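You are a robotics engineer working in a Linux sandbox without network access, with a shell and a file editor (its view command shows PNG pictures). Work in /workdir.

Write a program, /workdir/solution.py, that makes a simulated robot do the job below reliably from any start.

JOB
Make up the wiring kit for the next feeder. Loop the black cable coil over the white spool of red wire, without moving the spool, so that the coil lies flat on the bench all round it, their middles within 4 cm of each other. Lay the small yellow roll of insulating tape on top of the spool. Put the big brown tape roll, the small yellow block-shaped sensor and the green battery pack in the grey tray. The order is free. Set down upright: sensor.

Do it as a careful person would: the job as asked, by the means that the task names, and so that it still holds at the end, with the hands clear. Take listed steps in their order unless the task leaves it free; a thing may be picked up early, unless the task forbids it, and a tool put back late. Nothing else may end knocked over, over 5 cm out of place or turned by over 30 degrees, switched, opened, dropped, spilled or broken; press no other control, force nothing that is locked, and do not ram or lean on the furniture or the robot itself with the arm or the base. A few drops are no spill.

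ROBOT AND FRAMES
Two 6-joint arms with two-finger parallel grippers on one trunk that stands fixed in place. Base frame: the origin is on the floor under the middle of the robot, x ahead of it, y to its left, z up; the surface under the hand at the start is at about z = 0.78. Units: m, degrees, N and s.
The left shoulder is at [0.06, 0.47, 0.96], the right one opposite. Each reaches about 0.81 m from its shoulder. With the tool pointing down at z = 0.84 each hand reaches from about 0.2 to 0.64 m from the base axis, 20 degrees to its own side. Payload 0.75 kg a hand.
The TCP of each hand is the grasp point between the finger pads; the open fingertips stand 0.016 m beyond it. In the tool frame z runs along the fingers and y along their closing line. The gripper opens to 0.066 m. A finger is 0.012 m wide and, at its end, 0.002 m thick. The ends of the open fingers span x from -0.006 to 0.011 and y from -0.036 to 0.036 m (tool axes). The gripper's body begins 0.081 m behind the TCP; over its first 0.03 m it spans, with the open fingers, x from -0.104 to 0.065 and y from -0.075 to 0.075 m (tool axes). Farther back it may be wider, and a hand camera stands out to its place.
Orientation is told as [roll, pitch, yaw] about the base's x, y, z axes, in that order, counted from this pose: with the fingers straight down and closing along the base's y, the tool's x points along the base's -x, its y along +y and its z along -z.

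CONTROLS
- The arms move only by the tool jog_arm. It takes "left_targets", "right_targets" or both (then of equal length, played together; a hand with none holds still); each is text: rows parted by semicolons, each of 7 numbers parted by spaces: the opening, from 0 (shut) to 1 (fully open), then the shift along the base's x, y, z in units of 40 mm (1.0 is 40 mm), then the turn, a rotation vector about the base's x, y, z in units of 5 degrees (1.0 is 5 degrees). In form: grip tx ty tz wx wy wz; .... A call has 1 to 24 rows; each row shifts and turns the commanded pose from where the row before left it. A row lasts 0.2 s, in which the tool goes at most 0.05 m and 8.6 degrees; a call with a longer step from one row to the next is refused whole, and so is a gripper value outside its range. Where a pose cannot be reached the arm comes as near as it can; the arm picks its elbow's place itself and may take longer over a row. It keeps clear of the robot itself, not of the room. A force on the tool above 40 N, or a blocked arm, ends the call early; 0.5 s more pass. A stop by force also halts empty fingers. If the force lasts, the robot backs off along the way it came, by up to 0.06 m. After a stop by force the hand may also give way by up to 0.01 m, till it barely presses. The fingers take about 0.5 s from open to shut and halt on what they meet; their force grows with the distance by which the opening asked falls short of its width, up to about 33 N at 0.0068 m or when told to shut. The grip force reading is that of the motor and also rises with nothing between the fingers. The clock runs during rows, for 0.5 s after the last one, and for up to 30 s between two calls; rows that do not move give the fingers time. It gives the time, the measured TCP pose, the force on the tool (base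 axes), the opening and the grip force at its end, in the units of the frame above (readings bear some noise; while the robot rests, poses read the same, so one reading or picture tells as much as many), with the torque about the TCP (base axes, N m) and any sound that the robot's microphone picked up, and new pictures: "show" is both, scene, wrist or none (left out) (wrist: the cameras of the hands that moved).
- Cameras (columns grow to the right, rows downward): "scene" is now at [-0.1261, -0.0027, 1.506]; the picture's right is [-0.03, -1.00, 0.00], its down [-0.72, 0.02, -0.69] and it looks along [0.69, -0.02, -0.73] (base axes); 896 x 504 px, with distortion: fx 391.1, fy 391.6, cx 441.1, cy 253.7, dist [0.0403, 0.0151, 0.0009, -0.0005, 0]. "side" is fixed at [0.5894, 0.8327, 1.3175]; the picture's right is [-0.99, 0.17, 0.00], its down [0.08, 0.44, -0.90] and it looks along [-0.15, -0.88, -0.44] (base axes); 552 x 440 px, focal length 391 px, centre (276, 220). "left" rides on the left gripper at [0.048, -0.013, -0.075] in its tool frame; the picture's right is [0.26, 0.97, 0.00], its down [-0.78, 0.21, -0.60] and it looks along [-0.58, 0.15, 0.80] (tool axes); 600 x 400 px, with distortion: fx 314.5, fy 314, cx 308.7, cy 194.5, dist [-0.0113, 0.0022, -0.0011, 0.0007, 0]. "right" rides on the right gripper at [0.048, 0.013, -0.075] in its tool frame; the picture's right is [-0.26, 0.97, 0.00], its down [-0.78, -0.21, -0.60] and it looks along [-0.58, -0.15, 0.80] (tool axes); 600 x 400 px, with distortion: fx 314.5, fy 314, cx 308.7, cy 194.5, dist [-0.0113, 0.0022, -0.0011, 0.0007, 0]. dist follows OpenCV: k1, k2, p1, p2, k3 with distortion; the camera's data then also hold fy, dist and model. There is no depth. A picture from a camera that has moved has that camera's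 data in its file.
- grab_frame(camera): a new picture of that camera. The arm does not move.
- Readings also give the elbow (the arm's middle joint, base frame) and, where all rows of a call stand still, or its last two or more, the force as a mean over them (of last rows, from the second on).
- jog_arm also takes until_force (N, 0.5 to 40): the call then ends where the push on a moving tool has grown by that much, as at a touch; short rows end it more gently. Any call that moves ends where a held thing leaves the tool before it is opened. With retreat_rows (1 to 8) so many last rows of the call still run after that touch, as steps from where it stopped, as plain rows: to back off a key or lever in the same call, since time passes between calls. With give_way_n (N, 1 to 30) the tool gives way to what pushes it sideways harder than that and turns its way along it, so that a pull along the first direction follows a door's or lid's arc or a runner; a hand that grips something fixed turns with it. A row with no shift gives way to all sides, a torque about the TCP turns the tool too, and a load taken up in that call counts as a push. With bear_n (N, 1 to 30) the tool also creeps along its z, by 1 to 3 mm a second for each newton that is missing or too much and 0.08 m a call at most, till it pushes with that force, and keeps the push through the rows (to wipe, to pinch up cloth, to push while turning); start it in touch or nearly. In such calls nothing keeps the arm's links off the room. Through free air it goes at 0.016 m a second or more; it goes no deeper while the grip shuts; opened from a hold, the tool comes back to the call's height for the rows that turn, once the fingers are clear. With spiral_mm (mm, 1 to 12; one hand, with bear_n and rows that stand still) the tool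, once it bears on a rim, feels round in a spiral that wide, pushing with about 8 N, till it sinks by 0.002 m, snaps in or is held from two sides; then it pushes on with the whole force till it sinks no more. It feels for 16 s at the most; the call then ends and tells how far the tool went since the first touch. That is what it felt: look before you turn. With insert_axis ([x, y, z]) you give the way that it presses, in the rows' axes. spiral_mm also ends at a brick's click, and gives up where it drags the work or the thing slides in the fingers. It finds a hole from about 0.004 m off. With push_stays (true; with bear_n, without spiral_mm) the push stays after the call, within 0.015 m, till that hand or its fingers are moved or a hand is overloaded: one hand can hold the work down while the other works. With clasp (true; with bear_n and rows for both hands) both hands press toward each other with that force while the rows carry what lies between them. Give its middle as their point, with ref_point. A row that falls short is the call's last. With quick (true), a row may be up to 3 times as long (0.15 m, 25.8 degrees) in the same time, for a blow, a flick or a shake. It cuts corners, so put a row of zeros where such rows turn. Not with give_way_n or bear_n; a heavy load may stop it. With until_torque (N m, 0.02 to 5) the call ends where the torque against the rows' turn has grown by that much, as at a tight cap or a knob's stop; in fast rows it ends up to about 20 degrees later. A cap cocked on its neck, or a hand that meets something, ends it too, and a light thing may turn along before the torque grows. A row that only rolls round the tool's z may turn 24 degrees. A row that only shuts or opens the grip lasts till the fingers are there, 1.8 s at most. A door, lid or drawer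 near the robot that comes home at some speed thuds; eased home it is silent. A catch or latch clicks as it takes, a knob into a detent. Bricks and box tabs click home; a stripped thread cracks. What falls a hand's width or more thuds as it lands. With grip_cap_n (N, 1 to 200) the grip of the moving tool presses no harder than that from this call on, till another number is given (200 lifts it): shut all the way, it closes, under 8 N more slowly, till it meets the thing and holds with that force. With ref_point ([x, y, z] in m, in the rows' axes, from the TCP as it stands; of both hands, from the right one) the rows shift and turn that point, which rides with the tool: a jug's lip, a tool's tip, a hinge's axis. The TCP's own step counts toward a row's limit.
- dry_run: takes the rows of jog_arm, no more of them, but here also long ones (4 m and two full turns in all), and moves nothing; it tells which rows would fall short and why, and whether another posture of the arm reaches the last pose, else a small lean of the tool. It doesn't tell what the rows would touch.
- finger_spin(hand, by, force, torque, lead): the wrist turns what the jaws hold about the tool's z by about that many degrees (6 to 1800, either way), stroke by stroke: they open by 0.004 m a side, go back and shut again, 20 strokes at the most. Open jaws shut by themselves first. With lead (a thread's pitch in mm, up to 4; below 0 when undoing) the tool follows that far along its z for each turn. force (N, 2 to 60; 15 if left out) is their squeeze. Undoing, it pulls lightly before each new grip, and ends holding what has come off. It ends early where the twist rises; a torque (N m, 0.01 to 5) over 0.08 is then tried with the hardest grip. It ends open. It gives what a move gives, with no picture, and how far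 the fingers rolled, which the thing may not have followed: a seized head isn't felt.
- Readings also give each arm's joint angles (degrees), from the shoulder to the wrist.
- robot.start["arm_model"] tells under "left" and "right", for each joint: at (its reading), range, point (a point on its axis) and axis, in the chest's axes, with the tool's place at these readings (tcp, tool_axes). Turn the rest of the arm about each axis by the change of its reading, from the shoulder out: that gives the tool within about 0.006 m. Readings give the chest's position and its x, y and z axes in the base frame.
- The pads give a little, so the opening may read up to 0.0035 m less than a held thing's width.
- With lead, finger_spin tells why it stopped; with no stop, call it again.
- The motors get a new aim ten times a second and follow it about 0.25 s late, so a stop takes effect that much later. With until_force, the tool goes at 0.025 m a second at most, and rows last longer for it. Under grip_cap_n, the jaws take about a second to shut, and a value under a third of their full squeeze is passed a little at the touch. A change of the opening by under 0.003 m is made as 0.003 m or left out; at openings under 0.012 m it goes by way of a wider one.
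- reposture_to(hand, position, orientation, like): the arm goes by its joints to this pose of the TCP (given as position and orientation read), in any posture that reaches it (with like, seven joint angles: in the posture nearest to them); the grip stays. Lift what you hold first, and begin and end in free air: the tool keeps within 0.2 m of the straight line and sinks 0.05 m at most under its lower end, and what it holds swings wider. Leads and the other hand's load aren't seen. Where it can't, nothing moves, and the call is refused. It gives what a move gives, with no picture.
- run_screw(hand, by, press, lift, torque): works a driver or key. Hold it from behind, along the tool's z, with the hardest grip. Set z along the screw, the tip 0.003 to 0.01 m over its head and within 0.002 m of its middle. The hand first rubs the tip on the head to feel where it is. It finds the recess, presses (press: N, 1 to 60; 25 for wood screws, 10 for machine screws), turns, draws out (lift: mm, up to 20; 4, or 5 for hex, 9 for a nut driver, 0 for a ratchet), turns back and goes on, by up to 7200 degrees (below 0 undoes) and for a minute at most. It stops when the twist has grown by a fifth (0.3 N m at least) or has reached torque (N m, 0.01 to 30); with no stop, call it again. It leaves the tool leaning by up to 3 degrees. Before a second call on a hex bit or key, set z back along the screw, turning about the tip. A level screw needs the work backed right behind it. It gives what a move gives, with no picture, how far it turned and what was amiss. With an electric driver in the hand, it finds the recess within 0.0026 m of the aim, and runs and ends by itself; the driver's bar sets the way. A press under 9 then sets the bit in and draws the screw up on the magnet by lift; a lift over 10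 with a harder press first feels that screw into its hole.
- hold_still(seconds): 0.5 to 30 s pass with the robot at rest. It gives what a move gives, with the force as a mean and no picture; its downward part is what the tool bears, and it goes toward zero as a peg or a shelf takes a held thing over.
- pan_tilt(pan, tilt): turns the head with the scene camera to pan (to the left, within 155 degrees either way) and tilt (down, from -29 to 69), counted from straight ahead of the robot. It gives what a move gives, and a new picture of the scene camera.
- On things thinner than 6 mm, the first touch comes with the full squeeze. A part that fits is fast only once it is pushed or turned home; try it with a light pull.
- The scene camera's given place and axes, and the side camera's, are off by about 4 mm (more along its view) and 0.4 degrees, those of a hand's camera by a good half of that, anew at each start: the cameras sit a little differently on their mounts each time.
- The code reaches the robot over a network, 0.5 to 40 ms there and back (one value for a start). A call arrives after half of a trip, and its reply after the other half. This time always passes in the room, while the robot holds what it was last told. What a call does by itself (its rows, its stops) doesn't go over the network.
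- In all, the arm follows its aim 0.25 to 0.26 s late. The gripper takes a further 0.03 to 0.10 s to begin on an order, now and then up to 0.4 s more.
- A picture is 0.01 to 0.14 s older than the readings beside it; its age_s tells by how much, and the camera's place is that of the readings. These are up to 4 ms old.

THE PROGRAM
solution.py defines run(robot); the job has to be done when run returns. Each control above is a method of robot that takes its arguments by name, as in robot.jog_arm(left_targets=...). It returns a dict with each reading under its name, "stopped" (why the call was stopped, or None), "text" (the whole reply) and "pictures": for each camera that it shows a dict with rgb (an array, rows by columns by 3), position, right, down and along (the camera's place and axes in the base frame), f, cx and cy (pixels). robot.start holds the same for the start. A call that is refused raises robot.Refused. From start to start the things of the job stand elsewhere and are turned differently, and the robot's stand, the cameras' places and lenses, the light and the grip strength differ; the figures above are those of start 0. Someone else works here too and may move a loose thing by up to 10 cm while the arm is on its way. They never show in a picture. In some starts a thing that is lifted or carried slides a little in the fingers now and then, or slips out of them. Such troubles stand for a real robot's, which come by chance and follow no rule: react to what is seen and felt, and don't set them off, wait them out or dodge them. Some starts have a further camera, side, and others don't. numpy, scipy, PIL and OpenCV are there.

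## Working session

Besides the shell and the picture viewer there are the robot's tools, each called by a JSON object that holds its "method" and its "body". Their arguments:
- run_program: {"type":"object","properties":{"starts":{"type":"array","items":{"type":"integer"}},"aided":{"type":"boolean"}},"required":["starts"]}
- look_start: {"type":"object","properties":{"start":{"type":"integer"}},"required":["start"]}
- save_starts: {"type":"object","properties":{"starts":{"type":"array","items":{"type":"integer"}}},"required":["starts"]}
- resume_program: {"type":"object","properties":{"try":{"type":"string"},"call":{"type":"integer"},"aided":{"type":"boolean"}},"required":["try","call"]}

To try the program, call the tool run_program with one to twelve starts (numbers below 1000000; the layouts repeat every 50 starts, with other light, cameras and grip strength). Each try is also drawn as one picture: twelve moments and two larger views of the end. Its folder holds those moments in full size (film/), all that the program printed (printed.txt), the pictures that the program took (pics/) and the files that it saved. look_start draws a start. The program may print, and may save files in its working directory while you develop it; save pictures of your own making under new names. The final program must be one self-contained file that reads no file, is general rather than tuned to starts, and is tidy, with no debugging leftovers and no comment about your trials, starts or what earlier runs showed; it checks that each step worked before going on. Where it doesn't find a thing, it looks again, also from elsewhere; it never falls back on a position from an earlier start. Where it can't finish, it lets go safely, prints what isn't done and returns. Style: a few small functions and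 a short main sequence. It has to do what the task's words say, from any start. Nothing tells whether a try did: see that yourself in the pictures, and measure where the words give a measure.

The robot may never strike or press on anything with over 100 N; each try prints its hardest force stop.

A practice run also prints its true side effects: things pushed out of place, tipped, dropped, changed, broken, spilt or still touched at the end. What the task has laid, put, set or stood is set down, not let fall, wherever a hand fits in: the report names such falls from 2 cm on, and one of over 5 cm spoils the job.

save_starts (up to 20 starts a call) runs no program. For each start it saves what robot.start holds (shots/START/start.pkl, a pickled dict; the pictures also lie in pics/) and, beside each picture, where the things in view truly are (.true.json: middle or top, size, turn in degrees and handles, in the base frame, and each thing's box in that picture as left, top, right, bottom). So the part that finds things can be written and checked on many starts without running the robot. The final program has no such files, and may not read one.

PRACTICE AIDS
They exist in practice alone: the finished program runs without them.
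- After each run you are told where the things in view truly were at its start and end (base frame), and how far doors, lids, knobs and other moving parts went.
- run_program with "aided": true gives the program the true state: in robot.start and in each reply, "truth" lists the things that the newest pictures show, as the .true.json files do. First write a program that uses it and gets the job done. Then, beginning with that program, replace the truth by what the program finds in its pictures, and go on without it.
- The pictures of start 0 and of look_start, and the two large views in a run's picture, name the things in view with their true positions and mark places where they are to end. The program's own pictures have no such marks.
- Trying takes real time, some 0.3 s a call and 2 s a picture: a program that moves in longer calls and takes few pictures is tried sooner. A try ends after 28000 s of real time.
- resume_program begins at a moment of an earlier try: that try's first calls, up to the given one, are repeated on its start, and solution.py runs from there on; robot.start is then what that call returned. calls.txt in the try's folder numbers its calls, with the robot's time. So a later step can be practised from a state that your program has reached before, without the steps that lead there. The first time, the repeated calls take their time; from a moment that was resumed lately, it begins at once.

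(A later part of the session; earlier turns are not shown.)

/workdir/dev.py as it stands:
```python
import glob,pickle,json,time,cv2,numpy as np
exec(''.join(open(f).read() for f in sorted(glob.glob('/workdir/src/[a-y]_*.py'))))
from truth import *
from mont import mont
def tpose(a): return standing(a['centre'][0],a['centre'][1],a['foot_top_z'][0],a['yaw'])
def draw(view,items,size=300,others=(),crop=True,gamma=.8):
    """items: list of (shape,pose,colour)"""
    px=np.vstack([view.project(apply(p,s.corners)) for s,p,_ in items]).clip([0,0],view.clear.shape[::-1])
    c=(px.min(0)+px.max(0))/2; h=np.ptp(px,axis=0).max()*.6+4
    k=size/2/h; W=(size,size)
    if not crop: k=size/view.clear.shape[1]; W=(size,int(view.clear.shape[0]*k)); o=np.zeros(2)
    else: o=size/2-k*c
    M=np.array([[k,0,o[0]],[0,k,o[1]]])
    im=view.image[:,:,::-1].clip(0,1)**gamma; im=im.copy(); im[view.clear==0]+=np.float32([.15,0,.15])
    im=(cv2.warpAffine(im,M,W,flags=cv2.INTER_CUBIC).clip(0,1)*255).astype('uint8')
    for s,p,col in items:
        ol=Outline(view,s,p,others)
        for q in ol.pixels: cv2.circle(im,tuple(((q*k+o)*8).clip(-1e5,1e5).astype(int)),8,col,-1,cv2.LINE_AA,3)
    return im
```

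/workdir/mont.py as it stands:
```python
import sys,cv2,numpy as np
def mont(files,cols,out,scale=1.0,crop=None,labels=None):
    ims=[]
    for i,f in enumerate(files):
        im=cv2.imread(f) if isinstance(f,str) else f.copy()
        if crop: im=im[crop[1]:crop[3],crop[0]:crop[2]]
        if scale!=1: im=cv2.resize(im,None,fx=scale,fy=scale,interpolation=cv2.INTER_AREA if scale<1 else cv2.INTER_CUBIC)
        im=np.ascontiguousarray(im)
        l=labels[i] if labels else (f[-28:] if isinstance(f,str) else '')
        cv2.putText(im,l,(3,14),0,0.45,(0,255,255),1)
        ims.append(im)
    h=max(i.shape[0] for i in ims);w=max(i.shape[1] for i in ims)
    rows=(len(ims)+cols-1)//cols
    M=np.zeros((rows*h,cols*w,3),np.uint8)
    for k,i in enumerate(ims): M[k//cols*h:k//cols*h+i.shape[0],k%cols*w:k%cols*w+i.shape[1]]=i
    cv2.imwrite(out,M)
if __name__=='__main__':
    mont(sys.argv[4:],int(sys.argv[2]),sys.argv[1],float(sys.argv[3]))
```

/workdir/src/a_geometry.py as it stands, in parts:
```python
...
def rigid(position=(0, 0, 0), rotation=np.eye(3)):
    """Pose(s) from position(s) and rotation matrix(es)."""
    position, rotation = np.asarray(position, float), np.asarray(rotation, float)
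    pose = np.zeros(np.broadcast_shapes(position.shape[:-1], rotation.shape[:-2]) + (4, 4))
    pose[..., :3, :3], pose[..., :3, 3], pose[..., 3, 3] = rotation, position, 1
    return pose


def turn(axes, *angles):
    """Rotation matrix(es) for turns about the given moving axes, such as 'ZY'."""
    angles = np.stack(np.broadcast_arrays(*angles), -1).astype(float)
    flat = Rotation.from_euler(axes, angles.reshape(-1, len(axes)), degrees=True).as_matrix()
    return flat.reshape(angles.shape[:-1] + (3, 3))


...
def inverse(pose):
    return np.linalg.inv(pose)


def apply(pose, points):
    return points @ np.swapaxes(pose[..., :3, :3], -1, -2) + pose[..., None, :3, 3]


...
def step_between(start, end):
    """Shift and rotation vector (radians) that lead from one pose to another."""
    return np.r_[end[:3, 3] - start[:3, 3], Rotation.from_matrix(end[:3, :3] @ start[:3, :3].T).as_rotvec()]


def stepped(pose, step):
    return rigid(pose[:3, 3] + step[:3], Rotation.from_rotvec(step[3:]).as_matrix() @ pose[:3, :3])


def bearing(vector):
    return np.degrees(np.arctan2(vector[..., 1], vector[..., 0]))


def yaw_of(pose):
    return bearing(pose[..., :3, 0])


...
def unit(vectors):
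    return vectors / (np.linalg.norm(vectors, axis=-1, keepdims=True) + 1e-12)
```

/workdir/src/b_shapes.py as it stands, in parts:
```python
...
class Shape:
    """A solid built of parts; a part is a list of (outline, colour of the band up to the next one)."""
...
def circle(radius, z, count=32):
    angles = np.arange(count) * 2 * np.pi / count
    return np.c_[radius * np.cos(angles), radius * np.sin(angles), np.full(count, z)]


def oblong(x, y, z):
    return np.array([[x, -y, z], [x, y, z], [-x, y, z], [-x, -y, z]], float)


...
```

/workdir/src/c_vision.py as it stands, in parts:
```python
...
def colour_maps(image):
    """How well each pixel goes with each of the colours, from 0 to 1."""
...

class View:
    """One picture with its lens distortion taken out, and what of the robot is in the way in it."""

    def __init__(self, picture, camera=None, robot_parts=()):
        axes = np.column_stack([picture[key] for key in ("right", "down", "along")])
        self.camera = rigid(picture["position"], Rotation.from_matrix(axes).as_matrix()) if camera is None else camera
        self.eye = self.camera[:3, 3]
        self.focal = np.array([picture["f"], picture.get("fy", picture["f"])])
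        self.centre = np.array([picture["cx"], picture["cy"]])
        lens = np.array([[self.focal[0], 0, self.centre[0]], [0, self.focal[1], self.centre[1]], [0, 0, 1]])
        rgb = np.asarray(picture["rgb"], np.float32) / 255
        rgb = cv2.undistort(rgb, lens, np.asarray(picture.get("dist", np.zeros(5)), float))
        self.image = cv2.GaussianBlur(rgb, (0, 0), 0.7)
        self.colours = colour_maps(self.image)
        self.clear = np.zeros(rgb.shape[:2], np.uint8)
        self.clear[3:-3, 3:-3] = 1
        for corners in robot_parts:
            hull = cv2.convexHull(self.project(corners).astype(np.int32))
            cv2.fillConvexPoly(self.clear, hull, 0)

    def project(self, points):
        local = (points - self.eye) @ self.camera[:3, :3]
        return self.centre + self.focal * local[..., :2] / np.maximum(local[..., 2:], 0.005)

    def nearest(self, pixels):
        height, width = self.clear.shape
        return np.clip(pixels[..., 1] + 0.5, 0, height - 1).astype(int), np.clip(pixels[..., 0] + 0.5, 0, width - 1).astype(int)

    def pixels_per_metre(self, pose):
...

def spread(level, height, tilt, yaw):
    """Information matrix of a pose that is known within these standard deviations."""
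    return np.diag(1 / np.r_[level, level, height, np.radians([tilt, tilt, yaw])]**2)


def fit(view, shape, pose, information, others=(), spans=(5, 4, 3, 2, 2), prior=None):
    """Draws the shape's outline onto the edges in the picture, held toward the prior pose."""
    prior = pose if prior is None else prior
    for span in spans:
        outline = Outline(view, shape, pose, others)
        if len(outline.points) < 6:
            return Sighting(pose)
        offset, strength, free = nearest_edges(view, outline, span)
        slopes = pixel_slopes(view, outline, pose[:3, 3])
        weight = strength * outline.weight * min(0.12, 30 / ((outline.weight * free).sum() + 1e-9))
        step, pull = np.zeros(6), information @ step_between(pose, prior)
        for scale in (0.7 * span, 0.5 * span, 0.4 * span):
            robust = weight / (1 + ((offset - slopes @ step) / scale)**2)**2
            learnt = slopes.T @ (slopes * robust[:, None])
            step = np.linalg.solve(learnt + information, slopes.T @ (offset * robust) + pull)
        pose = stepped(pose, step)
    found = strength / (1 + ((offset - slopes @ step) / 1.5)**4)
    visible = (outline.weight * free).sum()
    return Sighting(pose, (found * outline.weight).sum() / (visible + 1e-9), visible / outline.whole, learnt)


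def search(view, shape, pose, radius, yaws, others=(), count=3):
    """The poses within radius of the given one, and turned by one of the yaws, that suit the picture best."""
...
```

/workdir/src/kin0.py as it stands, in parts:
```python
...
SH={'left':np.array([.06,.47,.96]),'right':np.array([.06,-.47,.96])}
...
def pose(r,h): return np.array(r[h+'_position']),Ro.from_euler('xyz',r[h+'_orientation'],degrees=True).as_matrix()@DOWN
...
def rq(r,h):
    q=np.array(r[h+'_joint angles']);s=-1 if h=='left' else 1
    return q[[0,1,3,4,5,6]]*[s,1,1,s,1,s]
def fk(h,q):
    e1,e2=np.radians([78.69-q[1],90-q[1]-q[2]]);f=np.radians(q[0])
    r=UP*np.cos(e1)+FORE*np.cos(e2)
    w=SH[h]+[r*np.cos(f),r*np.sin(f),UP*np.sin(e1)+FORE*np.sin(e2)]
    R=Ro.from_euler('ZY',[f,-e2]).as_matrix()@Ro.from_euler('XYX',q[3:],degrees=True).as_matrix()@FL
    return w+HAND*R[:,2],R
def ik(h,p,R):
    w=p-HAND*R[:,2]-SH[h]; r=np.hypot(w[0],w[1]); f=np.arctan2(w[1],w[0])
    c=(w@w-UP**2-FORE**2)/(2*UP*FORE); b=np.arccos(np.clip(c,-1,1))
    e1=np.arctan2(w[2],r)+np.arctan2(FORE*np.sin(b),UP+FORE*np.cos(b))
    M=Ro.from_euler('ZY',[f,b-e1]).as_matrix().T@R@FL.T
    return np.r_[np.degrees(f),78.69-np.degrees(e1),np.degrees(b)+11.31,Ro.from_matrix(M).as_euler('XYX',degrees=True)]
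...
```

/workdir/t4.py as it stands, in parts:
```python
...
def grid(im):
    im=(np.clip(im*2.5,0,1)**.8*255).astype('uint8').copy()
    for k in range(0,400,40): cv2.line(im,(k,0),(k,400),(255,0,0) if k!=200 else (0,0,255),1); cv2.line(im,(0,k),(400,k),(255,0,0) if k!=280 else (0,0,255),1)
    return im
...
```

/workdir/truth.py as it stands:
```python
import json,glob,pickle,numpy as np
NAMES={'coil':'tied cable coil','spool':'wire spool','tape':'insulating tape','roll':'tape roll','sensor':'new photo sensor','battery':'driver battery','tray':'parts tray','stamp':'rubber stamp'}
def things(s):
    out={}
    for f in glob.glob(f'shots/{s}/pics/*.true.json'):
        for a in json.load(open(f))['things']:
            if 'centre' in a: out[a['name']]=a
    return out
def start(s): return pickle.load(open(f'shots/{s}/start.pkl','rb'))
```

View /workdir/start0/pics/000_scene.png

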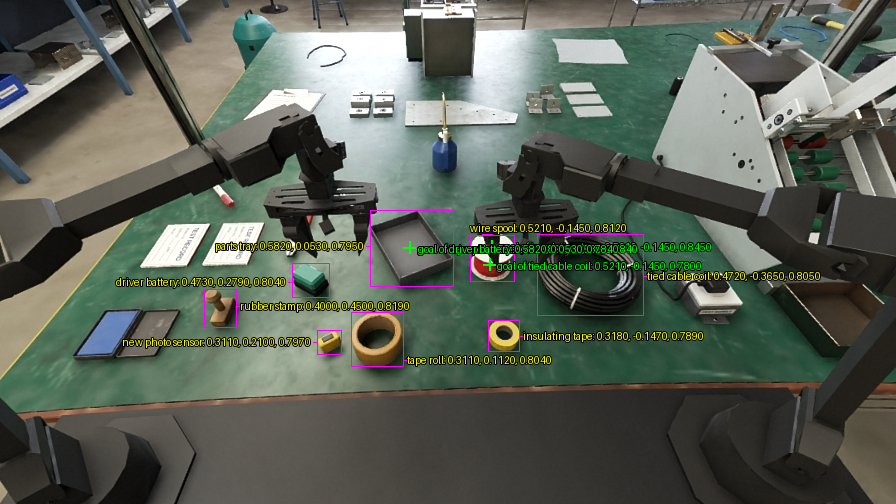

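```bash
cd /workdir; cat > t5.py <<'E'
from dev import *
import sys
sys.path.insert(0,'src'); import kin0
RN={v:k for k,v in NAMES.items()}
out={}
for run in ('005_start1','005_start6','005_start22'):
    log=pickle.load(open(f'runs/{run}/log.pkl','rb')); T=things(int(run.split('start')[1]))
    for i,(tag,h,r,c) in enumerate(log):
        if tag in RN and r['pictures']:
            n=RN[tag]; v=View(r['pictures'][h]); a=[t for t in r['truth'] if t['name']==tag and 'centre' in t]; p=tpose(a[0] if a else T[tag])
            fs=[fit(v,SHAPES[n],q,spread(.02,.01,4,10),spans=(10,8,6,4,3,2,2)) for q in search(v,SHAPES[n],p,.03,[0],count=2)]
            f=max(fs,key=lambda f:f.match)
            if f.match>.25 and f.shown>.3:
                out.setdefault((run,h),[]).append(dict(i=i,n=n,q=kin0.rq(r,h),cam=v.camera,tcp=rigid(*kin0.pose(r,h)),true=p,seen=f.pose,info=f.information,match=f.match,qc=kin0.ik(h,*c[h])))
pickle.dump(out,open('v/cal.pkl','wb'))
E
python3 t5.py
cat > t6.py <<'E'
from dev import *
import sys
sys.path.insert(0,'src'); import kin0
from scipy.optimize import least_squares
D=pickle.load(open('v/cal.pkl','rb'))
def FK(h,q): return rigid(*kin0.fk(h,q))
def grav(h,q):
    # potential gradient of a few point masses
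    def U(q):
        p,R=kin0.fk(h,q); w=p-kin0.HAND*R[:,2]; e=kin0.UP*np.sin(np.radians(78.69-q[1]))
        return .6*e+.6*w[2]+.8*(w+.08*R[:,2]+.015*R[:,0])[2]
    return np.array([(U(q+d)-U(q-d))/np.radians(.2) for d in np.eye(6)*.1])*9.81
for mode in ('none','off','off+mount','off+mount+sag','off+mount+sag+sign','off+mount+sag+sign+dir'):
  print(mode)
  for (run,h),L in D.items():
    G=[grav(h,d['q']) for d in L]
    def res(x,rep=False):
        out=[];E=[]
        for d,g in zip(L,G):
            dq=x[:6]*('off' in mode)-x[12:18]*g*('sag' in mode)-x[18:24]*np.tanh(g/.05)*('sign' in mode)+x[24:30]*np.tanh((d['qc']-d['q'])/.2)*('dir' in mode)
            M=stepped(np.eye(4),np.r_[x[6:9]/1000,np.radians(x[9:12])]*('mount' in mode))
            mount=inverse(d['tcp'])@d['cam']
            C=FK(h,d['q']+dq)@inverse(FK(h,d['q']))@d['tcp']@mount@M
            pred=d['cam']@inverse(C)@d['true']
            if d['n'] not in SYMMETRY: pred=rigid(pred[:3,3],pred[:3,:3]@turn('Z',yaw_of(inverse(pred)@d['seen'])))
            e=step_between(d['seen'],pred)
            cov=np.linalg.inv(d['info']+spread(.05,.05,30,30))*4+np.diag(np.r_[[.0007]*3,np.radians([.3]*3)]**2)
            out.append(np.linalg.solve(np.linalg.cholesky(cov),e)); E.append(np.r_[e[:3]*1000,np.degrees(e[3:])])
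        if rep: return np.array(E),np.array(out)
        return np.r_[np.concatenate(out),x[:6]/3,x[6:9]/2.5,x[9:12]/.3,x[12:18]/[1,1,1,3,3,3],x[18:]/1]
    x=least_squares(res,np.zeros(30),loss='soft_l1').x
    E,o=res(x,True)
    print(run[4:],h,len(L),'med|e|',np.round(np.median(abs(E),0)*1.48,1),'chi',np.round(np.median(abs(o))*1.48,2),*[f'{k}{np.round(x[a:a+6],1)}' for k,a in (('off',0),('mount',6),('sag',12),('sign',18),('dir',24)) if k in mode and (k=='off' or mode.endswith(k))])
E
time python3 t6.py
```

```text
none
start1 left 23 med|e| [5.  9.4 4.  0.6 2.7 2.5] chi 3.94
start1 right 15 med|e| [8.8 4.7 2.2 2.3 2.8 0. ] chi 3.15
start6 left 24 med|e| [2.1 3.4 2.2 0.7 1.2 2.4] chi 1.6
start6 right 14 med|e| [3.8 2.3 1.9 4.  2.6 0.1] chi 2.25
start22 left 23 med|e| [6.9 9.9 4.8 2.4 4.  4.7] chi 4.83
start22 right 15 med|e| [3.5 2.9 4.1 2.4 2.6 0. ] chi 1.95
off
start1 left 23 med|e| [0.6 1.1 1.9 0.8 0.7 0.3] chi 0.78 off[-0.6  0.3 -0.   1.  -1.5  1.1]
start1 right 15 med|e| [0.5 1.2 0.9 0.5 0.5 0. ] chi 0.76 off[ 2.3  0.1 -0.  -4.3 -0.6  5.2]
start6 left 24 med|e| [1.  1.8 1.  0.4 0.6 0.3] chi 0.7 off[-0.3 -0.2  0.6  0.1 -0.9  1.6]
start6 right 14 med|e| [0.5 1.1 1.  1.  0.7 0.1] chi 0.78 off[-1.2  0.   0.2  2.9  0.   1.7]
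start22 left 23 med|e| [3.5 1.4 2.9 0.6 0.5 0.2] chi 1.1 off[ 1.5 -0.4  0.  -3.6  1.   0. ]
start22 right 15 med|e| [0.8 0.6 1.3 1.  0.4 0. ] chi 0.41 off[-1.  -0.3  0.   2.7  0.5 -0.2]
off+mount
start1 left 23 med|e| [1.2 1.2 2.1 0.4 0.4 0.3] chi 0.67 off[-0.4  0.4 -0.   1.  -1.5  1.1] mount[-2.4 -0.2 -1.6 -0.3  0.2  0.2]
start1 right 15 med|e| [0.2 1.  1.  0.4 0.6 0. ] chi 0.54 off[ 2.  -0.1  0.2 -4.2 -0.7  4.3] mount[ 1.3 -0.2  0.8  0.   0.2  0.1]
start6 left 24 med|e| [1.1 0.5 1.8 0.4 0.5 0.2] chi 0.47 off[-0.1  0.   0.3  0.1 -0.8  2. ] mount[-0.9 -1.4 -2.5 -0.1 -0.   0. ]
start6 right 14 med|e| [0.7 0.5 0.9 0.8 0.3 0. ] chi 0.34 off[-1.2 -0.4  0.2  2.9  0.2  1.7] mount[-1.7 -3.6  1.2 -0.1  0.1  0.1]
start22 left 23 med|e| [1.8 1.  3.4 0.5 0.6 0.3] chi 0.83 off[ 1.2 -0.2  0.3 -3.7  0.8 -0.2] mount[ 2.3  3.   0.3 -0.4 -0.1 -0.1]
start22 right 15 med|e| [0.5 0.4 1.1 0.8 0.4 0. ] chi 0.33 off[-1.2 -0.4  0.2  2.9  0.4 -0.5] mount[ 1.4  0.4  0.5  0.2 -0.1 -0.1]
off+mount+sag
start1 left 23 med|e| [1.1 1.2 1.8 0.4 0.5 0.3] chi 0.69 off[-0.4  0.3 -0.   1.  -1.8  1.1] sag[-0.   0.   0.1 -0.4 -1.  -0. ]
start1 right 15 med|e| [0.3 0.5 0.8 0.5 0.8 0. ] chi 0.43 off[ 2.  -1.   0.8 -4.1 -0.7  4.4] sag[-0.   0.1 -0.1  0.6  1.5 -0. ]
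start6 left 24 med|e| [1.  0.4 1.7 0.4 0.4 0.3] chi 0.46 off[-0.1 -0.5  0.5  0.  -1.   2. ] sag[0.  0.  0.  0.4 0.2 0. ]
start6 right 14 med|e| [0.6 0.4 1.2 0.6 0.3 0. ] chi 0.36 off[-1.1  0.3  0.   2.9 -0.3  1.8] sag[ 0.  -0.1  0.1  2.2 -1.3 -0.4]
start22 left 23 med|e| [2.  0.7 3.2 0.4 0.6 0.3] chi 0.78 off[ 1.2 -0.   0.6 -3.8  1.  -0.2] sag[ 0.  -0.  -0.2 -3.2  0.5 -0. ]
start22 right 15 med|e| [0.5 0.4 1.  0.9 0.2 0. ] chi 0.27 off[-1.2  0.   0.2  2.9  0.5 -0.3] sag[ 0.  -0.1 -0.1 -0.7  0.1  0. ]
off+mount+sag+sign
start1 left 23 med|e| [1.1 1.1 1.9 0.4 0.5 0.3] chi 0.67 off[-0.4  0.3 -0.   1.  -1.7  1.1] sign[ 0.   0.  -0.   0.1  0.1 -0. ]
start1 right 15 med|e| [0.4 0.4 0.9 0.5 0.7 0. ] chi 0.43 off[ 2.  -0.8  0.7 -4.  -0.6  4.4] sign[-0.  -0.1  0.1  0.2  0.1 -0.1]
start6 left 24 med|e| [1.  0.4 1.7 0.3 0.4 0.2] chi 0.45 off[-0.1 -0.5  0.5  0.  -0.9  2. ] sign[-0.  -0.1  0.1  0.2  0.   0. ]
start6 right 14 med|e| [0.6 0.5 1.3 0.6 0.3 0. ] chi 0.36 off[-1.1  0.3  0.1  2.9 -0.4  2. ] sign[-0.   0.   0.   0.3 -0.  -0.5]
start22 left 23 med|e| [1.9 0.9 3.2 0.4 0.7 0.3] chi 0.84 off[ 1.2 -0.1  0.7 -3.6  0.9 -0.3] sign[ 0.  -0.   0.1  0.3  0.2 -0. ]
start22 right 15 med|e| [0.5 0.3 1.  0.9 0.2 0. ] chi 0.26 off[-1.2  0.   0.2  2.8  0.4 -0.2] sign[-0.   0.   0.  -0.2 -0.  -0. ]
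off+mount+sag+sign+dir
start1 left 23 med|e| [1.  1.  1.9 0.4 0.5 0.3] chi 0.66 off[-0.3  0.4 -0.   0.9 -1.7  1. ] dir[ 0.  -0.   0.   0.1  0.1 -0.1]
start1 right 15 med|e| [0.4 0.4 0.9 0.5 0.7 0. ] chi 0.42 off[ 1.9 -0.8  0.7 -4.  -0.5  4.4] dir[ 0.1 -0.  -0.   0.1  0.1  0.1]
start6 left 24 med|e| [1.  0.3 1.4 0.4 0.4 0.3] chi 0.36 off[-0.1 -0.5  0.6 -0.3 -0.8  1.8] dir[-0.   0.   0.   0.3  0.1 -0.2]
start6 right 14 med|e| [0.6 0.4 1.1 0.7 0.3 0. ] chi 0.3 off[-1.3  0.2  0.   3.  -0.4  1.5] dir[ 0.2  0.1  0.   0.1  0.  -0.1]
start22 left 23 med|e| [1.6 1.2 2.5 0.5 0.4 0.3] chi 0.61 off[ 1.5  0.1  0.3 -3.   0.2 -0.5] dir[ 0.3 -0.  -0.2 -0.3 -0.   0.1]
start22 right 15 med|e| [0.5 0.4 0.8 0.9 0.2 0. ] chi 0.29 off[-1.2  0.1 -0.   2.8  0.2 -0.1] dir[-0.1  0.  -0.   0.  -0.2 -0.1]
real	1m0.080s
user	1m0.187s
sys	0m0.072s
```

```bash
cd /workdir; cat > t7.py <<'E'
import sys,pickle,numpy as np
sys.path.insert(0,'src'); import kin0
import matplotlib; matplotlib.use('Agg'); import matplotlib.pyplot as plt
fig,ax=plt.subplots(2,3,figsize=(15,9))
for run,col in (('005_start1','r'),('005_start6','g'),('005_start22','b')):
    log=pickle.load(open(f'runs/{run}/log.pkl','rb')); last={}
    for tag,h,r,c in log:
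        if h is None: continue
        q=kin0.ik(h,*kin0.pose(r,h)); qc=kin0.ik(h,*c[h])
        if h in last:
            mv=q-last[h]
            p,R=kin0.pose(r,h); w=p-kin0.HAND*R[:,2]-kin0.SH[h]; reach=np.hypot(*(w+.06*R[:,2])[:2]); el=kin0.UP*np.cos(np.radians(78.69-q[1]))
            X=[reach,reach,reach-el,q[3],np.degrees(np.arccos(-R[2,2])),q[5]]
            for j in range(6):
                m='^' if mv[j]>1 else 'v' if mv[j]<-1 else '.'
                ax.flat[j].plot(X[j],(q-qc)[j],m,color=col,mfc=col if h=='left' else 'none',ms=6)
        last[h]=q
for j in range(6): ax.flat[j].set_title(f'joint {j} read-cmd'); ax.flat[j].grid()
plt.tight_layout(); plt.savefig('v/a.png',dpi=80)
E
python3 t7.py; grep -E "frz|fry" runs/005_start6/out.txt | cut -c1-110
```

```text
frz left t 80.0 err [-0.9  0.7  1.4] dq [ 0.2 -0.4  0.5 -1.1 -0.5  0.9] q [-37.  30.  83.   0.  37.  -0.] F [2
frz left t 81.3 err [-0.7  0.5  1.7] dq [ 0.2 -0.3  0.3 -1.1 -0.2  0.9] q [-37.  30.  83.   0.  37.  -0.] F [1
frz left t 82.7 err [-0.7  0.7  2.4] dq [ 0.2 -0.5  0.3 -1.1 -0.2  1. ] q [-37.  30.  83.   0.  36.  -0.] F [1
frz left t 84.0 err [-0.9  0.8 -1. ] dq [ 0.2 -0.1  0.6 -1.1 -0.6  1. ] q [-37.  30.  83.   0.  37.  -0.] F [-
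frz left t 85.3 err [-1.7  1.5 -4.6] dq [ 0.2  0.1  0.7 -1.1 -0.8  1. ] q [-37.  30.  83.   0.  37.  -0.] F [-
frz left t 86.6 err [-2.7  1.9 -8.1] dq [ 0.2  0.3  1.  -1.1 -0.8  1.1] q [-37.  30.  83.   0.  38.  -0.] F [-
frz left t 88.0 err [ -3.1   2.5 -11.1] dq [ 0.2  0.6  1.1 -1.1 -0.8  1.1] q [-37.  30.  82.   0.  38.  -0.] F
frz left t 89.3 err [ -3.5   2.7 -15.4] dq [ 0.2  1.   1.1 -1.1 -0.8  1. ] q [-37.  29.  82.   0.  39.  -0.] F
frz left t 90.6 err [ -3.5   2.6 -20.1] dq [ 0.2  1.6  1.  -1.  -0.7  1.1] q [-37.  29.  81.   0.  40.  -0.] F
frz left t 92.0 err [ -4.    3.2 -27.4] dq [ 0.2  2.1  1.1 -1.  -0.7  1.1] q [-37.  28.  80.   0.  42.  -0.] F
frz left t 93.3 err [ -2.8   2.5 -28.1] dq [ 0.2  2.4  0.9 -1.  -0.7  0.9] q [-37.  27.  79.   0.  43.  -0.] F
frz left t 94.6 err [ -0.6   0.5 -16.6] dq [ 0.2  1.7 -0.1 -1.  -0.   1. ] q [-37.  28.  80.   0.  42.  -0.] F
frz left t 96.0 err [ -1.5   1.  -11.9] dq [ 0.2  1.1  0.3 -1.  -0.2  1. ] q [-37.  29.  81.   0.  40.  -0.] F
frz left t 97.3 err [ 0.2 -0.3 -2.3] dq [ 0.2  0.4 -0.1 -1.1 -0.1  1. ] q [-37.  29.  82.   0.  39.  -0.] F [4
frz left t 98.6 err [ 0.2 -0.4  2.4] dq [ 0.2 -0.2  0.  -1.1 -0.2  1. ] q [-37.  30.  83.   0.  37.  -0.] F [3
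fry left t 99.9 err [-1.  -1.2  1.2] dq [ 0.1 -0.1  0.  -1.1 -0.2  0.9] q [-37.  30.  83.  -0.  37.   0.] F [-
fry left t 101.3 err [-1.  -1.6  0.5] dq [ 0.   0.   0.  -1.1 -0.3  0.9] q [-37.  30.  83.  -0.  37.   1.] F [
fry left t 102.6 err [-0.8 -1.1 -0.1] dq [ 0.1  0.   0.2 -1.1 -0.3  1. ] q [-36.  30.  83.  -1.  37.   2.] F [
fry left t 103.9 err [-0.7 -0.6 -0.6] dq [ 0.1 -0.   0.2 -1.2 -0.3  1.1] q [-35.  30.  83.  -2.  37.   3.] F [
fry left t 105.2 err [ 0.4  1.2 -1.1] dq [ 0.4  0.   0.2 -1.3 -0.3  1.3] q [-36.  30.  83.  -1.  37.   2.] F [
fry left t 106.6 err [-0.1  0.7 -1.4] dq [ 0.3  0.1  0.2 -1.4 -0.3  1.3] q [-37.  30.  83.  -0.  37.   1.] F [
fry left t 107.9 err [ 0.2  1.3 -1.6] dq [ 0.3  0.1  0.2 -1.3 -0.4  1.3] q [-37.  30.  83.   0.  37.  -0.] F [
fry left t 109.2 err [-0.3  0.9 -1.8] dq [ 0.2  0.1  0.3 -1.3 -0.4  1.2] q [-38.  30.  83.   1.  37.  -2.] F [
fry left t 110.5 err [-0.2  1.1 -2.1] dq [ 0.4  0.1  0.3 -1.3 -0.4  1.2] q [-39.  30.  83.   1.  37.  -3.] F [
fry left t 111.9 err [-1.5 -0.6 -2.4] dq [ 0.1  0.1  0.2 -1.1 -0.4  1. ] q [-37.  30.  83.   0.  37.  -0.] F [Traceback (most recent call last):
  File "/workdir/t7.py", line 3, in <module>
    import matplotlib; matplotlib.use('Agg'); import matplotlib.pyplot as plt
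    ^^^^^^^^^^^^^^^^^
ModuleNotFoundError: No module named 'matplotlib'
```

```bash
cd /workdir; cat > plot.py <<'E'
import cv2,numpy as np
from mont import mont
def scatter(pts,title='',size=(480,330)):
    """pts: (x,y,marker,bgr)"""
    im=np.full((size[1],size[0],3),255,'uint8'); a=np.array([p[:2] for p in pts],float); lo,hi=a.min(0),a.max(0); sp=hi-lo+1e-9; lo=lo-.05*sp; hi=hi+.05*sp
    f=lambda x,y:(int(40+(x-lo[0])/(hi[0]-lo[0])*(size[0]-45)),int(size[1]-20-(y-lo[1])/(hi[1]-lo[1])*(size[1]-40)))
    for k in (0,1):
        st=10**np.floor(np.log10(sp[k])); st=st/2 if sp[k]/st<4 else st
        for t in np.arange(np.ceil(lo[k]/st),hi[k]/st)*st:
            p,q=(f(t,lo[1]),f(t,hi[1])) if k==0 else (f(lo[0],t),f(hi[0],t))
            cv2.line(im,p,q,(220,220,220)); cv2.putText(im,f'{t:.3g}',(p[0]-10,p[1]+14) if k==0 else (2,p[1]+4),0,.38,(0,0,0))
    for x,y,m,c in pts:
        if m=='.': cv2.circle(im,f(x,y),1,c,-1)
        else: cv2.drawMarker(im,f(x,y),c,cv2.MARKER_TRIANGLE_UP if m=='^' else cv2.MARKER_CROSS,8)
    cv2.putText(im,title,(60,14),0,.5,(0,0,0)); return im
E
cat > t7.py <<'E'
import sys,pickle,numpy as np
sys.path.insert(0,'src'); import kin0
from plot import *
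P=[[] for _ in range(6)]
for run,col in (('005_start1',(0,0,255)),('005_start6',(0,150,0)),('005_start22',(255,0,0))):
    log=pickle.load(open(f'runs/{run}/log.pkl','rb')); last={}
    for tag,h,r,c in log:
        if h is None: continue
        q=kin0.ik(h,*kin0.pose(r,h)); qc=kin0.ik(h,*c[h])
        if h in last:
            mv=q-last[h]
            p,R=kin0.pose(r,h); w=p-kin0.HAND*R[:,2]-kin0.SH[h]; reach=np.hypot(*(w+.06*R[:,2])[:2]); el=kin0.UP*np.cos(np.radians(78.69-q[1]))
            X=[reach,reach,reach-el,q[4],np.degrees(np.arccos(-R[2,2])),q[4]]
            for j in range(6): P[j].append((X[j],np.clip((q-qc)[j],-4,4),'^' if mv[j]>1 else 'v' if mv[j]<-1 else '.',col if h=='left' else tuple(int(k*.5+110) for k in col)))
        last[h]=q
mont([scatter(p,f'joint {j} read-cmd (tri: rising, cross: falling)') for j,p in enumerate(P)],3,'v/a.png')
E
python3 t7.py
```

```text
(no output)
```

View /workdir/v/a.png

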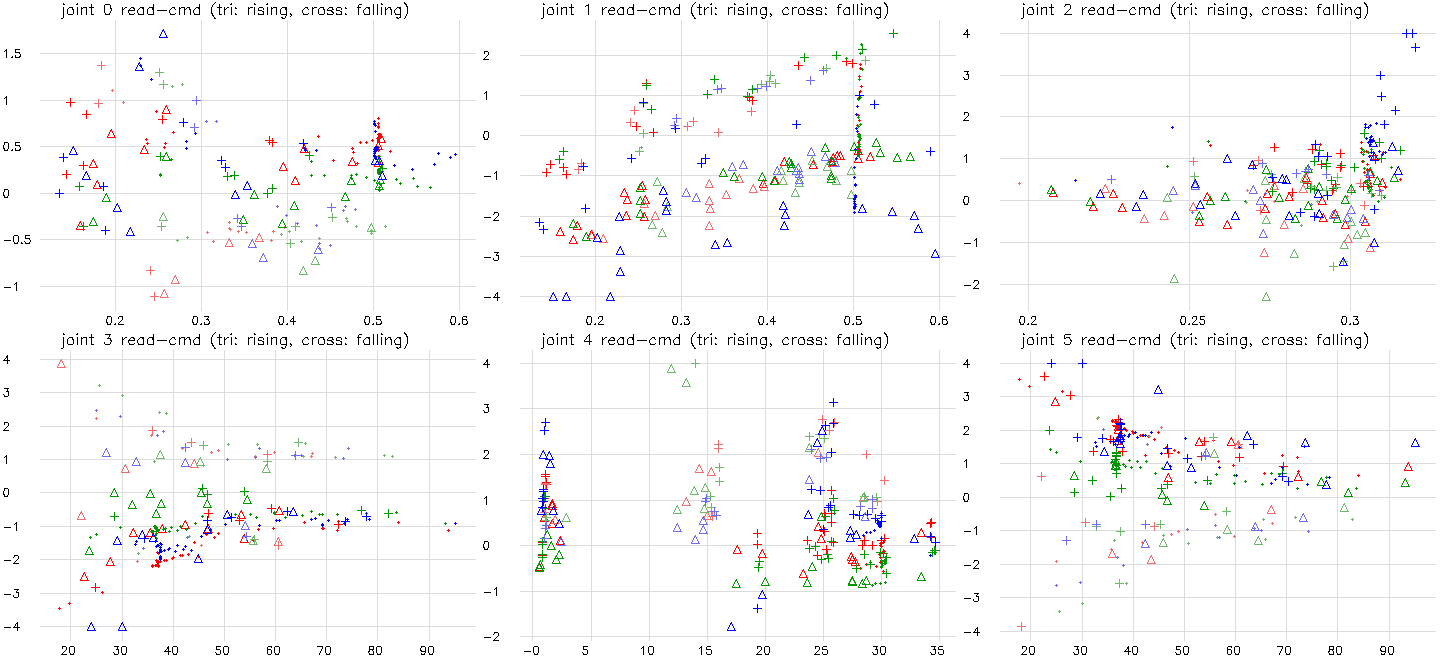

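```bash
cd /workdir; cat > t8.py <<'E'
from dev import *
import sys
sys.path.insert(0,'src'); import kin0
ch=np.array([np.r_[start(s)['chest position'],np.ravel(start(s)['chest axes'])] for s in range(40)]); print(ch.min(0),ch.max(0))
e=[]
for s in range(40):
    d=start(s)
    for h in ('left','right'):
        p,R=kin0.fk(h,kin0.rq(d,h)); e.append(p-d[h+'_position'])
        if s<3: print(h,np.round(inverse(rigid(*kin0.pose(d,h)))@View(d['pictures'][h]).camera,4)[:3].ravel())
print(np.abs(e).max(0))
log=pickle.load(open('runs/003_start0/log.pkl','rb'))
ims=[]
for tag,d,_ in log:
    if tag in('g1','g0.5','g0.25'):
        ims.append(((d['pictures']['left']['rgb'][:,:,::-1]/255)**.5*255).astype('uint8'))
ims.append(((start(3)['pictures']['right']['rgb'][:,:,::-1]/255)**.5*255).astype('uint8'))
mont(ims,2,'v/a.png')
E
python3 t8.py
```

```text
[-2.000e-04 -2.000e-04  9.598e-01  1.000e+00 -4.000e-04  0.000e+00
  0.000e+00  1.000e+00  0.000e+00  0.000e+00  0.000e+00  1.000e+00] [3.000e-04 2.000e-04 9.602e-01 1.000e+00 0.000e+00 0.000e+00 4.000e-04
 1.000e+00 0.000e+00 0.000e+00 0.000e+00 1.000e+00]
left [ 0.2553 -0.7761 -0.5767  0.0479  0.9669  0.2039  0.1535 -0.013  -0.0016
 -0.5968  0.8024 -0.0766]
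right [-0.257  -0.776  -0.576   0.048   0.9664 -0.2075 -0.1516  0.0132 -0.0019
 -0.5956  0.8033 -0.0751]
left [ 2.550e-01 -7.765e-01 -5.762e-01  4.770e-02  9.669e-01  2.053e-01
  1.513e-01 -1.210e-02  8.000e-04 -5.958e-01  8.032e-01 -7.720e-02]
right [-0.2566 -0.7758 -0.5765  0.0467  0.9665 -0.2048 -0.1546  0.0122  0.0019
 -0.5969  0.8023 -0.0749]
left [ 0.2566 -0.7751 -0.5774  0.0474  0.9665  0.2065  0.1522 -0.013   0.0013
 -0.5971  0.8022 -0.0775]
right [-2.554e-01 -7.756e-01 -5.773e-01  4.860e-02  9.668e-01 -2.048e-01
 -1.525e-01  1.180e-02  1.000e-04 -5.971e-01  8.021e-01 -7.500e-02]
[0.00050325 0.00104292 0.00075562]
```

View /workdir/v/a.png

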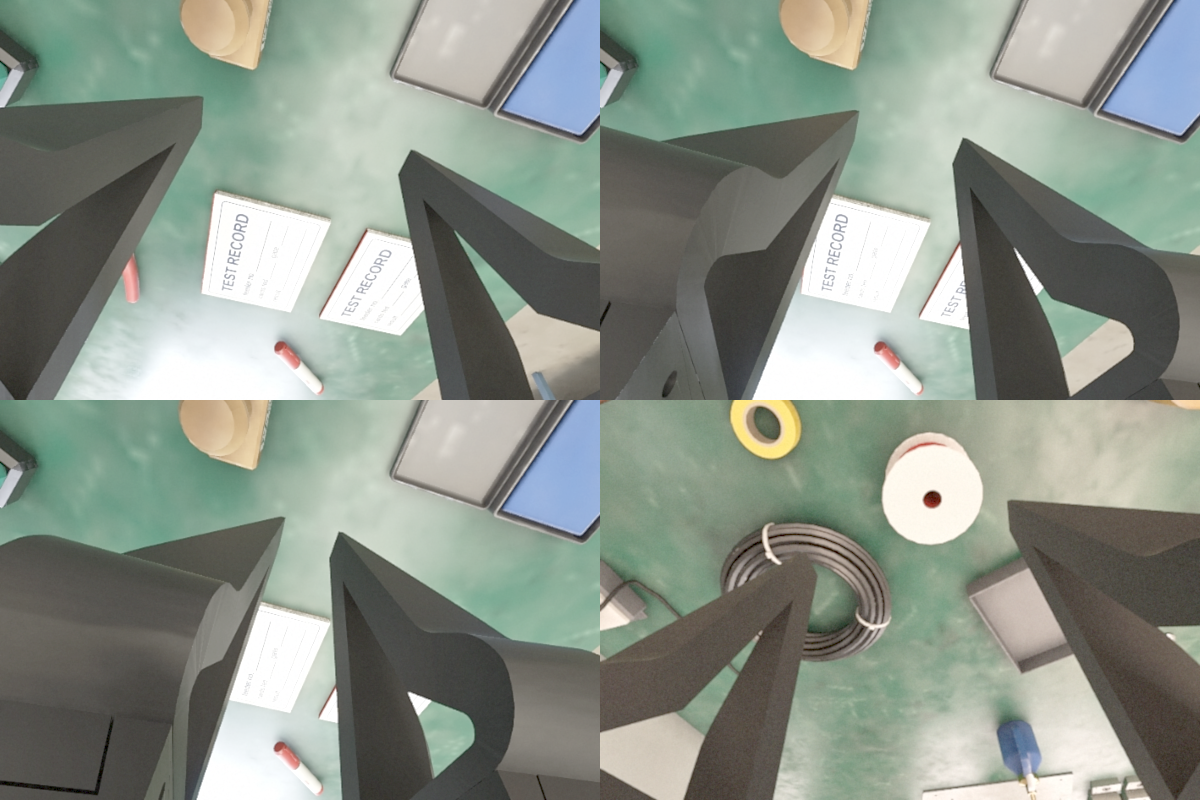

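```bash
cd /workdir; git init -q . 2>/dev/null; printf 'runs\nshots\nv\npics\nstart0\n__pycache__\n' > .gitignore
cat > src/d_build.py <<'E'
# ---------------------------------------------------------------- the robot's build

SIDES = ("left", "right")
SHOULDERS = {"left": np.array([0.06, 0.47, 0.96]), "right": np.array([0.06, -0.47, 0.96])}
UPPER_ARM, FOREARM, HAND, FULL_OPENING = 0.30594, 0.3, 0.1997, 0.066
FINGERS_DOWN = np.diag([-1.0, 1.0, -1.0])
FLANGE = np.array([[0.0, 0, 1], [0, 1, 0], [-1, 0, 0]])
# Joints: bearing of the arm, rise of the upper arm, bend of the elbow, then the wrist's roll, pitch and spin.
JOINTS_LOW, JOINTS_HIGH = np.array([-150, 12, 20, -150, 10, -165]), np.array([150, 150, 155, 150, 120, 165])
# Cross-sections of a finger and of its knuckle: z, least x, greatest x, thickness.
FINGER = [(0.016, -0.0017, 0.0085, 0.001), (-0.022, -0.0095, 0.0165, 0.0157), (-0.06, -0.02, 0.0255, 0.021)]
KNUCKLE = [(-0.0445, 0.0, 0.0275, 0.045), (-0.06, 0.0, 0.029, 0.045)]


def elbow_and_wrist(side, joints):
    upper, fore = turn("ZY", joints[..., 0], -joints[..., 1]), turn("ZY", joints[..., 0], joints[..., 2] - joints[..., 1])
    elbow = SHOULDERS[side] + UPPER_ARM * upper[..., 0]
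    return elbow, rigid(elbow + FOREARM * fore[..., 0], fore)


def tool_at(side, joints):
    wrist = elbow_and_wrist(side, joints)[1]
    rotation = wrist[..., :3, :3] @ turn("XYX", *np.moveaxis(joints[..., 3:], -1, 0)) @ FLANGE
    return rigid(wrist[..., :3, 3] + HAND * rotation[..., 2], rotation)


def joints_for(side, tool):
    wrist = tool[..., :3, 3] - HAND * tool[..., :3, 2] - SHOULDERS[side]
    bend = np.arccos(np.clip((np.sum(wrist**2, -1) - UPPER_ARM**2 - FOREARM**2) / (2 * UPPER_ARM * FOREARM), -1, 1))
    rise = np.arcsin(unit(wrist)[..., 2]) + np.arctan2(FOREARM * np.sin(bend), UPPER_ARM + FOREARM * np.cos(bend))
    rest = np.swapaxes(turn("ZY", bearing(wrist), np.degrees(bend - rise)), -1, -2) @ tool[..., :3, :3] @ FLANGE.T
    return np.degrees(np.stack([np.radians(bearing(wrist)), rise, bend, np.arctan2(rest[..., 1, 0], -rest[..., 2, 0]),
                                np.arccos(np.clip(rest[..., 0, 0], -1, 1)), np.arctan2(rest[..., 0, 1], rest[..., 0, 2])], -1))


def joint_margin(joints):
    return np.minimum(joints - JOINTS_LOW, JOINTS_HIGH - joints).min(-1)


def read_pose(reply, side):
    return rigid(reply[side + "_position"], turn("ZYX", *reply[side + "_orientation"][::-1]) @ FINGERS_DOWN)


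def finger_sections(sections, width, sign):
    return [oblong((high - low) / 2, thickness / 2, z) + [(high + low) / 2, sign * (width + thickness) / 2, 0]
            for z, low, high, thickness in sections]


def fingertips(width):
    """The front half of both fingers, as a shape in the tool frame."""
    parts = []
    for sign in (-1, 1):
        tip, root = finger_sections(FINGER[:2], width, sign)
        parts.append([(loop, BLACK) for loop in (np.tile(root.mean(0), (4, 1)), root, tip, np.tile(tip.mean(0), (4, 1)))])
    return Shape(*parts)


def finger_corners(tool, width):
    """Corners of the convex parts that hide things from the hand's own camera."""
    return [apply(tool, np.vstack(finger_sections(sections, width, sign)))
            for sections in (FINGER, KNUCKLE) for sign in (-1, 1)]


def arm_corners(side, tool, width):
    """Corners of the convex parts of an arm that hide things from the head camera."""
    elbow, wrist = elbow_and_wrist(side, joints_for(side, tool))
    cube = np.array(list(itertools.product((-1, 1), repeat=3)))
    links = [np.vstack([start + 0.03 * cube, end + 0.03 * cube])
             for start, end in ((SHOULDERS[side], elbow), (elbow, wrist[:3, 3]))]
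    body = [cube * [0.045, 0.08, 0.025] + [0.015, 0, -0.085], cube * [0.06, 0.035, 0.065] + [-0.015, 0, -0.16]]
    return links + [apply(tool, corners) for corners in body] + finger_corners(tool, width)


E
cat > src/e_world.py <<'E'
# ---------------------------------------------------------------- knowing

class World:
    """One Kalman filter for the things' poses, the arms' joint offsets and the errors of the camera mounts."""

    def __init__(self, reply):
        self.reply = reply
        blocks = [*SIDES, *(camera + " camera" for camera in (*SIDES, "scene")), *SHAPES]
        self.slots = {block: slice(6 * k, 6 * k + 6) for k, block in enumerate(blocks)}
        self.state, self.covariance = np.zeros(6 * len(blocks)), np.zeros((6 * len(blocks),) * 2)
        self.poses, self.holders = {}, {}
        for side in SIDES:
            self.loosen(side, np.diag([1.3, 0.6, 0.6, 3, 1.3, 2.7])**2)
            self.loosen(side + " camera", doubt(0.0022, 0.0022, 0.25, 0.25))
        self.loosen("scene camera", doubt(0.004, 0.006, 0.4, 0.4))

    def loosen(self, block, covariance):
        self.covariance[self.slots[block], self.slots[block]] += covariance

    def assume(self, name, pose, covariance, holder=None):
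        """Starts a thing afresh; the pose of a held thing is given in the tool frame."""
        slot = self.slots[name]
        self.covariance[slot], self.covariance[:, slot], self.state[slot] = 0, 0, 0
        self.loosen(name, covariance)
        self.poses[name], self.holders[name] = pose, holder

    def forget(self, name):
        self.poses.pop(name, None)
        self.holders.pop(name, None)

    def offsets(self, side):
        return self.state[self.slots[side]]

    def width(self, side):
        return self.reply[side + "_gripper_width"]

    def tool(self, side, state=None):
        """Where a hand truly is."""
        state = self.state if state is None else state
        return tool_at(side, joints_for(side, read_pose(self.reply, side)) + state[self.slots[side]])

    def pose(self, name, state=None):
        """Where a thing, or the fingers of a hand, truly are."""
        state = self.state if state is None else state
        if name in SIDES:
            return self.tool(name, state)
        pose = stepped(self.poses[name], state[self.slots[name]])
        return self.tool(self.holders[name], state) @ pose if self.holders[name] else pose

    def camera(self, camera, state=None):
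        state = self.state if state is None else state
        picture = self.reply["pictures"][camera]
        axes = Rotation.from_matrix(np.column_stack([picture[key] for key in ("right", "down", "along")])).as_matrix()
        pose = rigid(picture["position"], axes) @ stepped(np.eye(4), state[self.slots[camera + " camera"]])
        return self.tool(camera, state) @ inverse(read_pose(self.reply, camera)) @ pose if camera in SIDES else pose

    def others(self, name):
        return [(SHAPES[other], self.pose(other)) for other in self.poses if other != name]

    def view(self, camera, masked=True):
        view = View(self.reply["pictures"][camera], camera)
        self.aim(view, masked)
        return view

    def aim(self, view, masked=True):
        """Gives a view of the latest reply the camera's best known place."""
        if view.name in SIDES:
            parts = finger_corners(self.tool(view.name), self.width(view.name))
        else:
            parts = [corners for side in SIDES for corners in arm_corners(side, self.tool(side), self.width(side))]
        view.set_camera(self.camera(view.name), parts if masked else [])

    def expectation(self, view, name):
        """How a thing's pose in a view depends on the state, and the covariance of that pose."""
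        pose, slopes = self.pose(name), np.zeros((6, len(self.state)))
        for block in {name, view.name + " camera", view.name, self.holders.get(name)} & set(self.slots):
            for k in range(len(self.state))[self.slots[block]]:
                state = self.state.copy()
                state[k] += 1e-5
                apparent = view.camera @ inverse(self.camera(view.name, state)) @ self.pose(name, state)
                slopes[:, k] = step_between(pose, apparent) / 1e-5
        if view.name in (name, self.holders.get(name)):
            play = doubt(0.0005, 0.0005, 0.3, 0.3)
        else:
            play = doubt(0.0012, 0.0012, 0.4, 0.4)
        return slopes, slopes @ self.covariance @ slopes.T + play

    def learn(self, view, name, shape, start, least_match, spans=(4, 3, 2, 2)):
        """Fits a thing to a view from the start pose on, and takes the result into the filter."""
        slopes, covariance = self.expectation(view, name)
        expected, information = self.pose(name), inverse(covariance)
        sighting = fit(view, shape, start, information, [] if name in SIDES else self.others(name), spans, expected)
        if sighting.match >= least_match:
            gain = self.covariance @ slopes.T @ information
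            self.state += gain @ step_between(expected, sighting.pose)
            self.covariance -= gain @ (covariance - inverse(information + sighting.information)) @ gain.T
            self.aim(view)
        return sighting

    def calibrate_hand_camera(self, side):
        """Finds the camera's place on the hand from the fingertips in its picture."""
        view = self.view(side, masked=False)
        return self.learn(view, side, fingertips(self.width(side)), self.tool(side), 0.15, (24, 16, 10, 6, 4, 3, 2))


E
python3 - <<'E'
s=open('src/c_vision.py').read()
a=s.index('class View:'); b=s.index('    def project(self, points):')
s=s[:a]+'''class View:
    """One picture with its lens distortion taken out, and what of the robot is in the way in it."""

    def __init__(self, picture, name):
        self.name = name
        self.focal = np.array([picture["f"], picture.get("fy", picture["f"])])
        self.centre = np.array([picture["cx"], picture["cy"]])
        lens = np.array([[self.focal[0], 0, self.centre[0]], [0, self.focal[1], self.centre[1]], [0, 0, 1]])
        rgb = np.asarray(picture["rgb"], np.float32) / 255
        rgb = cv2.undistort(rgb, lens, np.asarray(picture.get("dist", np.zeros(5)), float))
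        self.image = cv2.GaussianBlur(rgb, (0, 0), 0.7)
        self.colours = colour_maps(self.image)

    def set_camera(self, camera, robot_parts):
        self.camera, self.eye = camera, camera[:3, 3]
        clear = np.ones(self.image.shape[:2], np.uint8)
        for corners in robot_parts:
            cv2.fillConvexPoly(clear, cv2.convexHull(self.project(corners).astype(np.int32)), 0)
        self.clear = cv2.erode(clear, np.ones((7, 7)), borderValue=0)

'''+s[b:]
a=s.index('def spread('); b=s.index('def fit(')
s=s[:a]+'''def doubt(level, height, tilt, yaw):
    """Covariance of a pose that is known within these standard deviations."""
    return np.diag(np.r_[level, level, height, np.radians([tilt, tilt, yaw])]**2)


'''+s[b:]
open('src/c_vision.py','w').write(s)
E
cat > t9.py <<'E'
from dev import *
ims=[];M=[]
for s in range(40):
    w=World(start(s))
    for h in SIDES:
        f=w.calibrate_hand_camera(h); M.append(np.r_[f.match,w.state[w.slots[h+' camera']][:3]*1000,np.sqrt(np.diag(w.covariance)[w.slots[h+' camera']][:3])*1000])
        v=w.view(h); ims.append(draw(v,[(fingertips(w.width(h)),w.tool(h),(0,0,255))],500,crop=False,gamma=.5))
M=np.array(M); np.set_printoptions(precision=2,suppress=True,linewidth=150)
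print(np.sort(M[:,0])); print(M[::2].mean(0),M[1::2].mean(0),M.std(0))
k=np.argsort(M[:,0])[[0,1,2,3,4,40]]
log=pickle.load(open('runs/003_start0/log.pkl','rb')); ex=[]
for tag,d,_ in log:
    if tag=='g1': w=World(d); w.calibrate_hand_camera('left')
    if tag in('g0.75','g0.5','g0.25'):
        w.reply=d; ex.append(draw(w.view('left'),[(fingertips(w.width('left')),w.tool('left'),(0,0,255))],500,crop=False,gamma=.5))
mont([ims[i] for i in k]+ex,3,'v/a.png',labels=[str(i) for i in k]+['']*3)
E
python3 t9.py
```

```text
[0.07 0.07 0.1  0.1  0.1  0.11 0.11 0.11 0.12 0.12 0.12 0.12 0.13 0.13 0.14 0.14 0.14 0.14 0.15 0.16 0.16 0.16 0.17 0.17 0.17 0.18 0.18 0.18 0.19
 0.19 0.19 0.19 0.2  0.2  0.2  0.2  0.21 0.21 0.21 0.21 0.21 0.21 0.22 0.22 0.22 0.22 0.23 0.23 0.23 0.23 0.23 0.23 0.23 0.24 0.24 0.24 0.25 0.25
 0.26 0.27 0.27 0.27 0.28 0.28 0.29 0.3  0.3  0.3  0.31 0.32 0.32 0.32 0.33 0.33 0.34 0.34 0.34 0.34 0.36 0.36]
[ 0.2   0.17 -0.62  1.13  1.24  1.21  1.28] [ 0.23 -0.1   0.02  0.62  0.82  0.78  0.85] [0.07 0.95 1.21 1.69 0.65 0.67 0.64]
```

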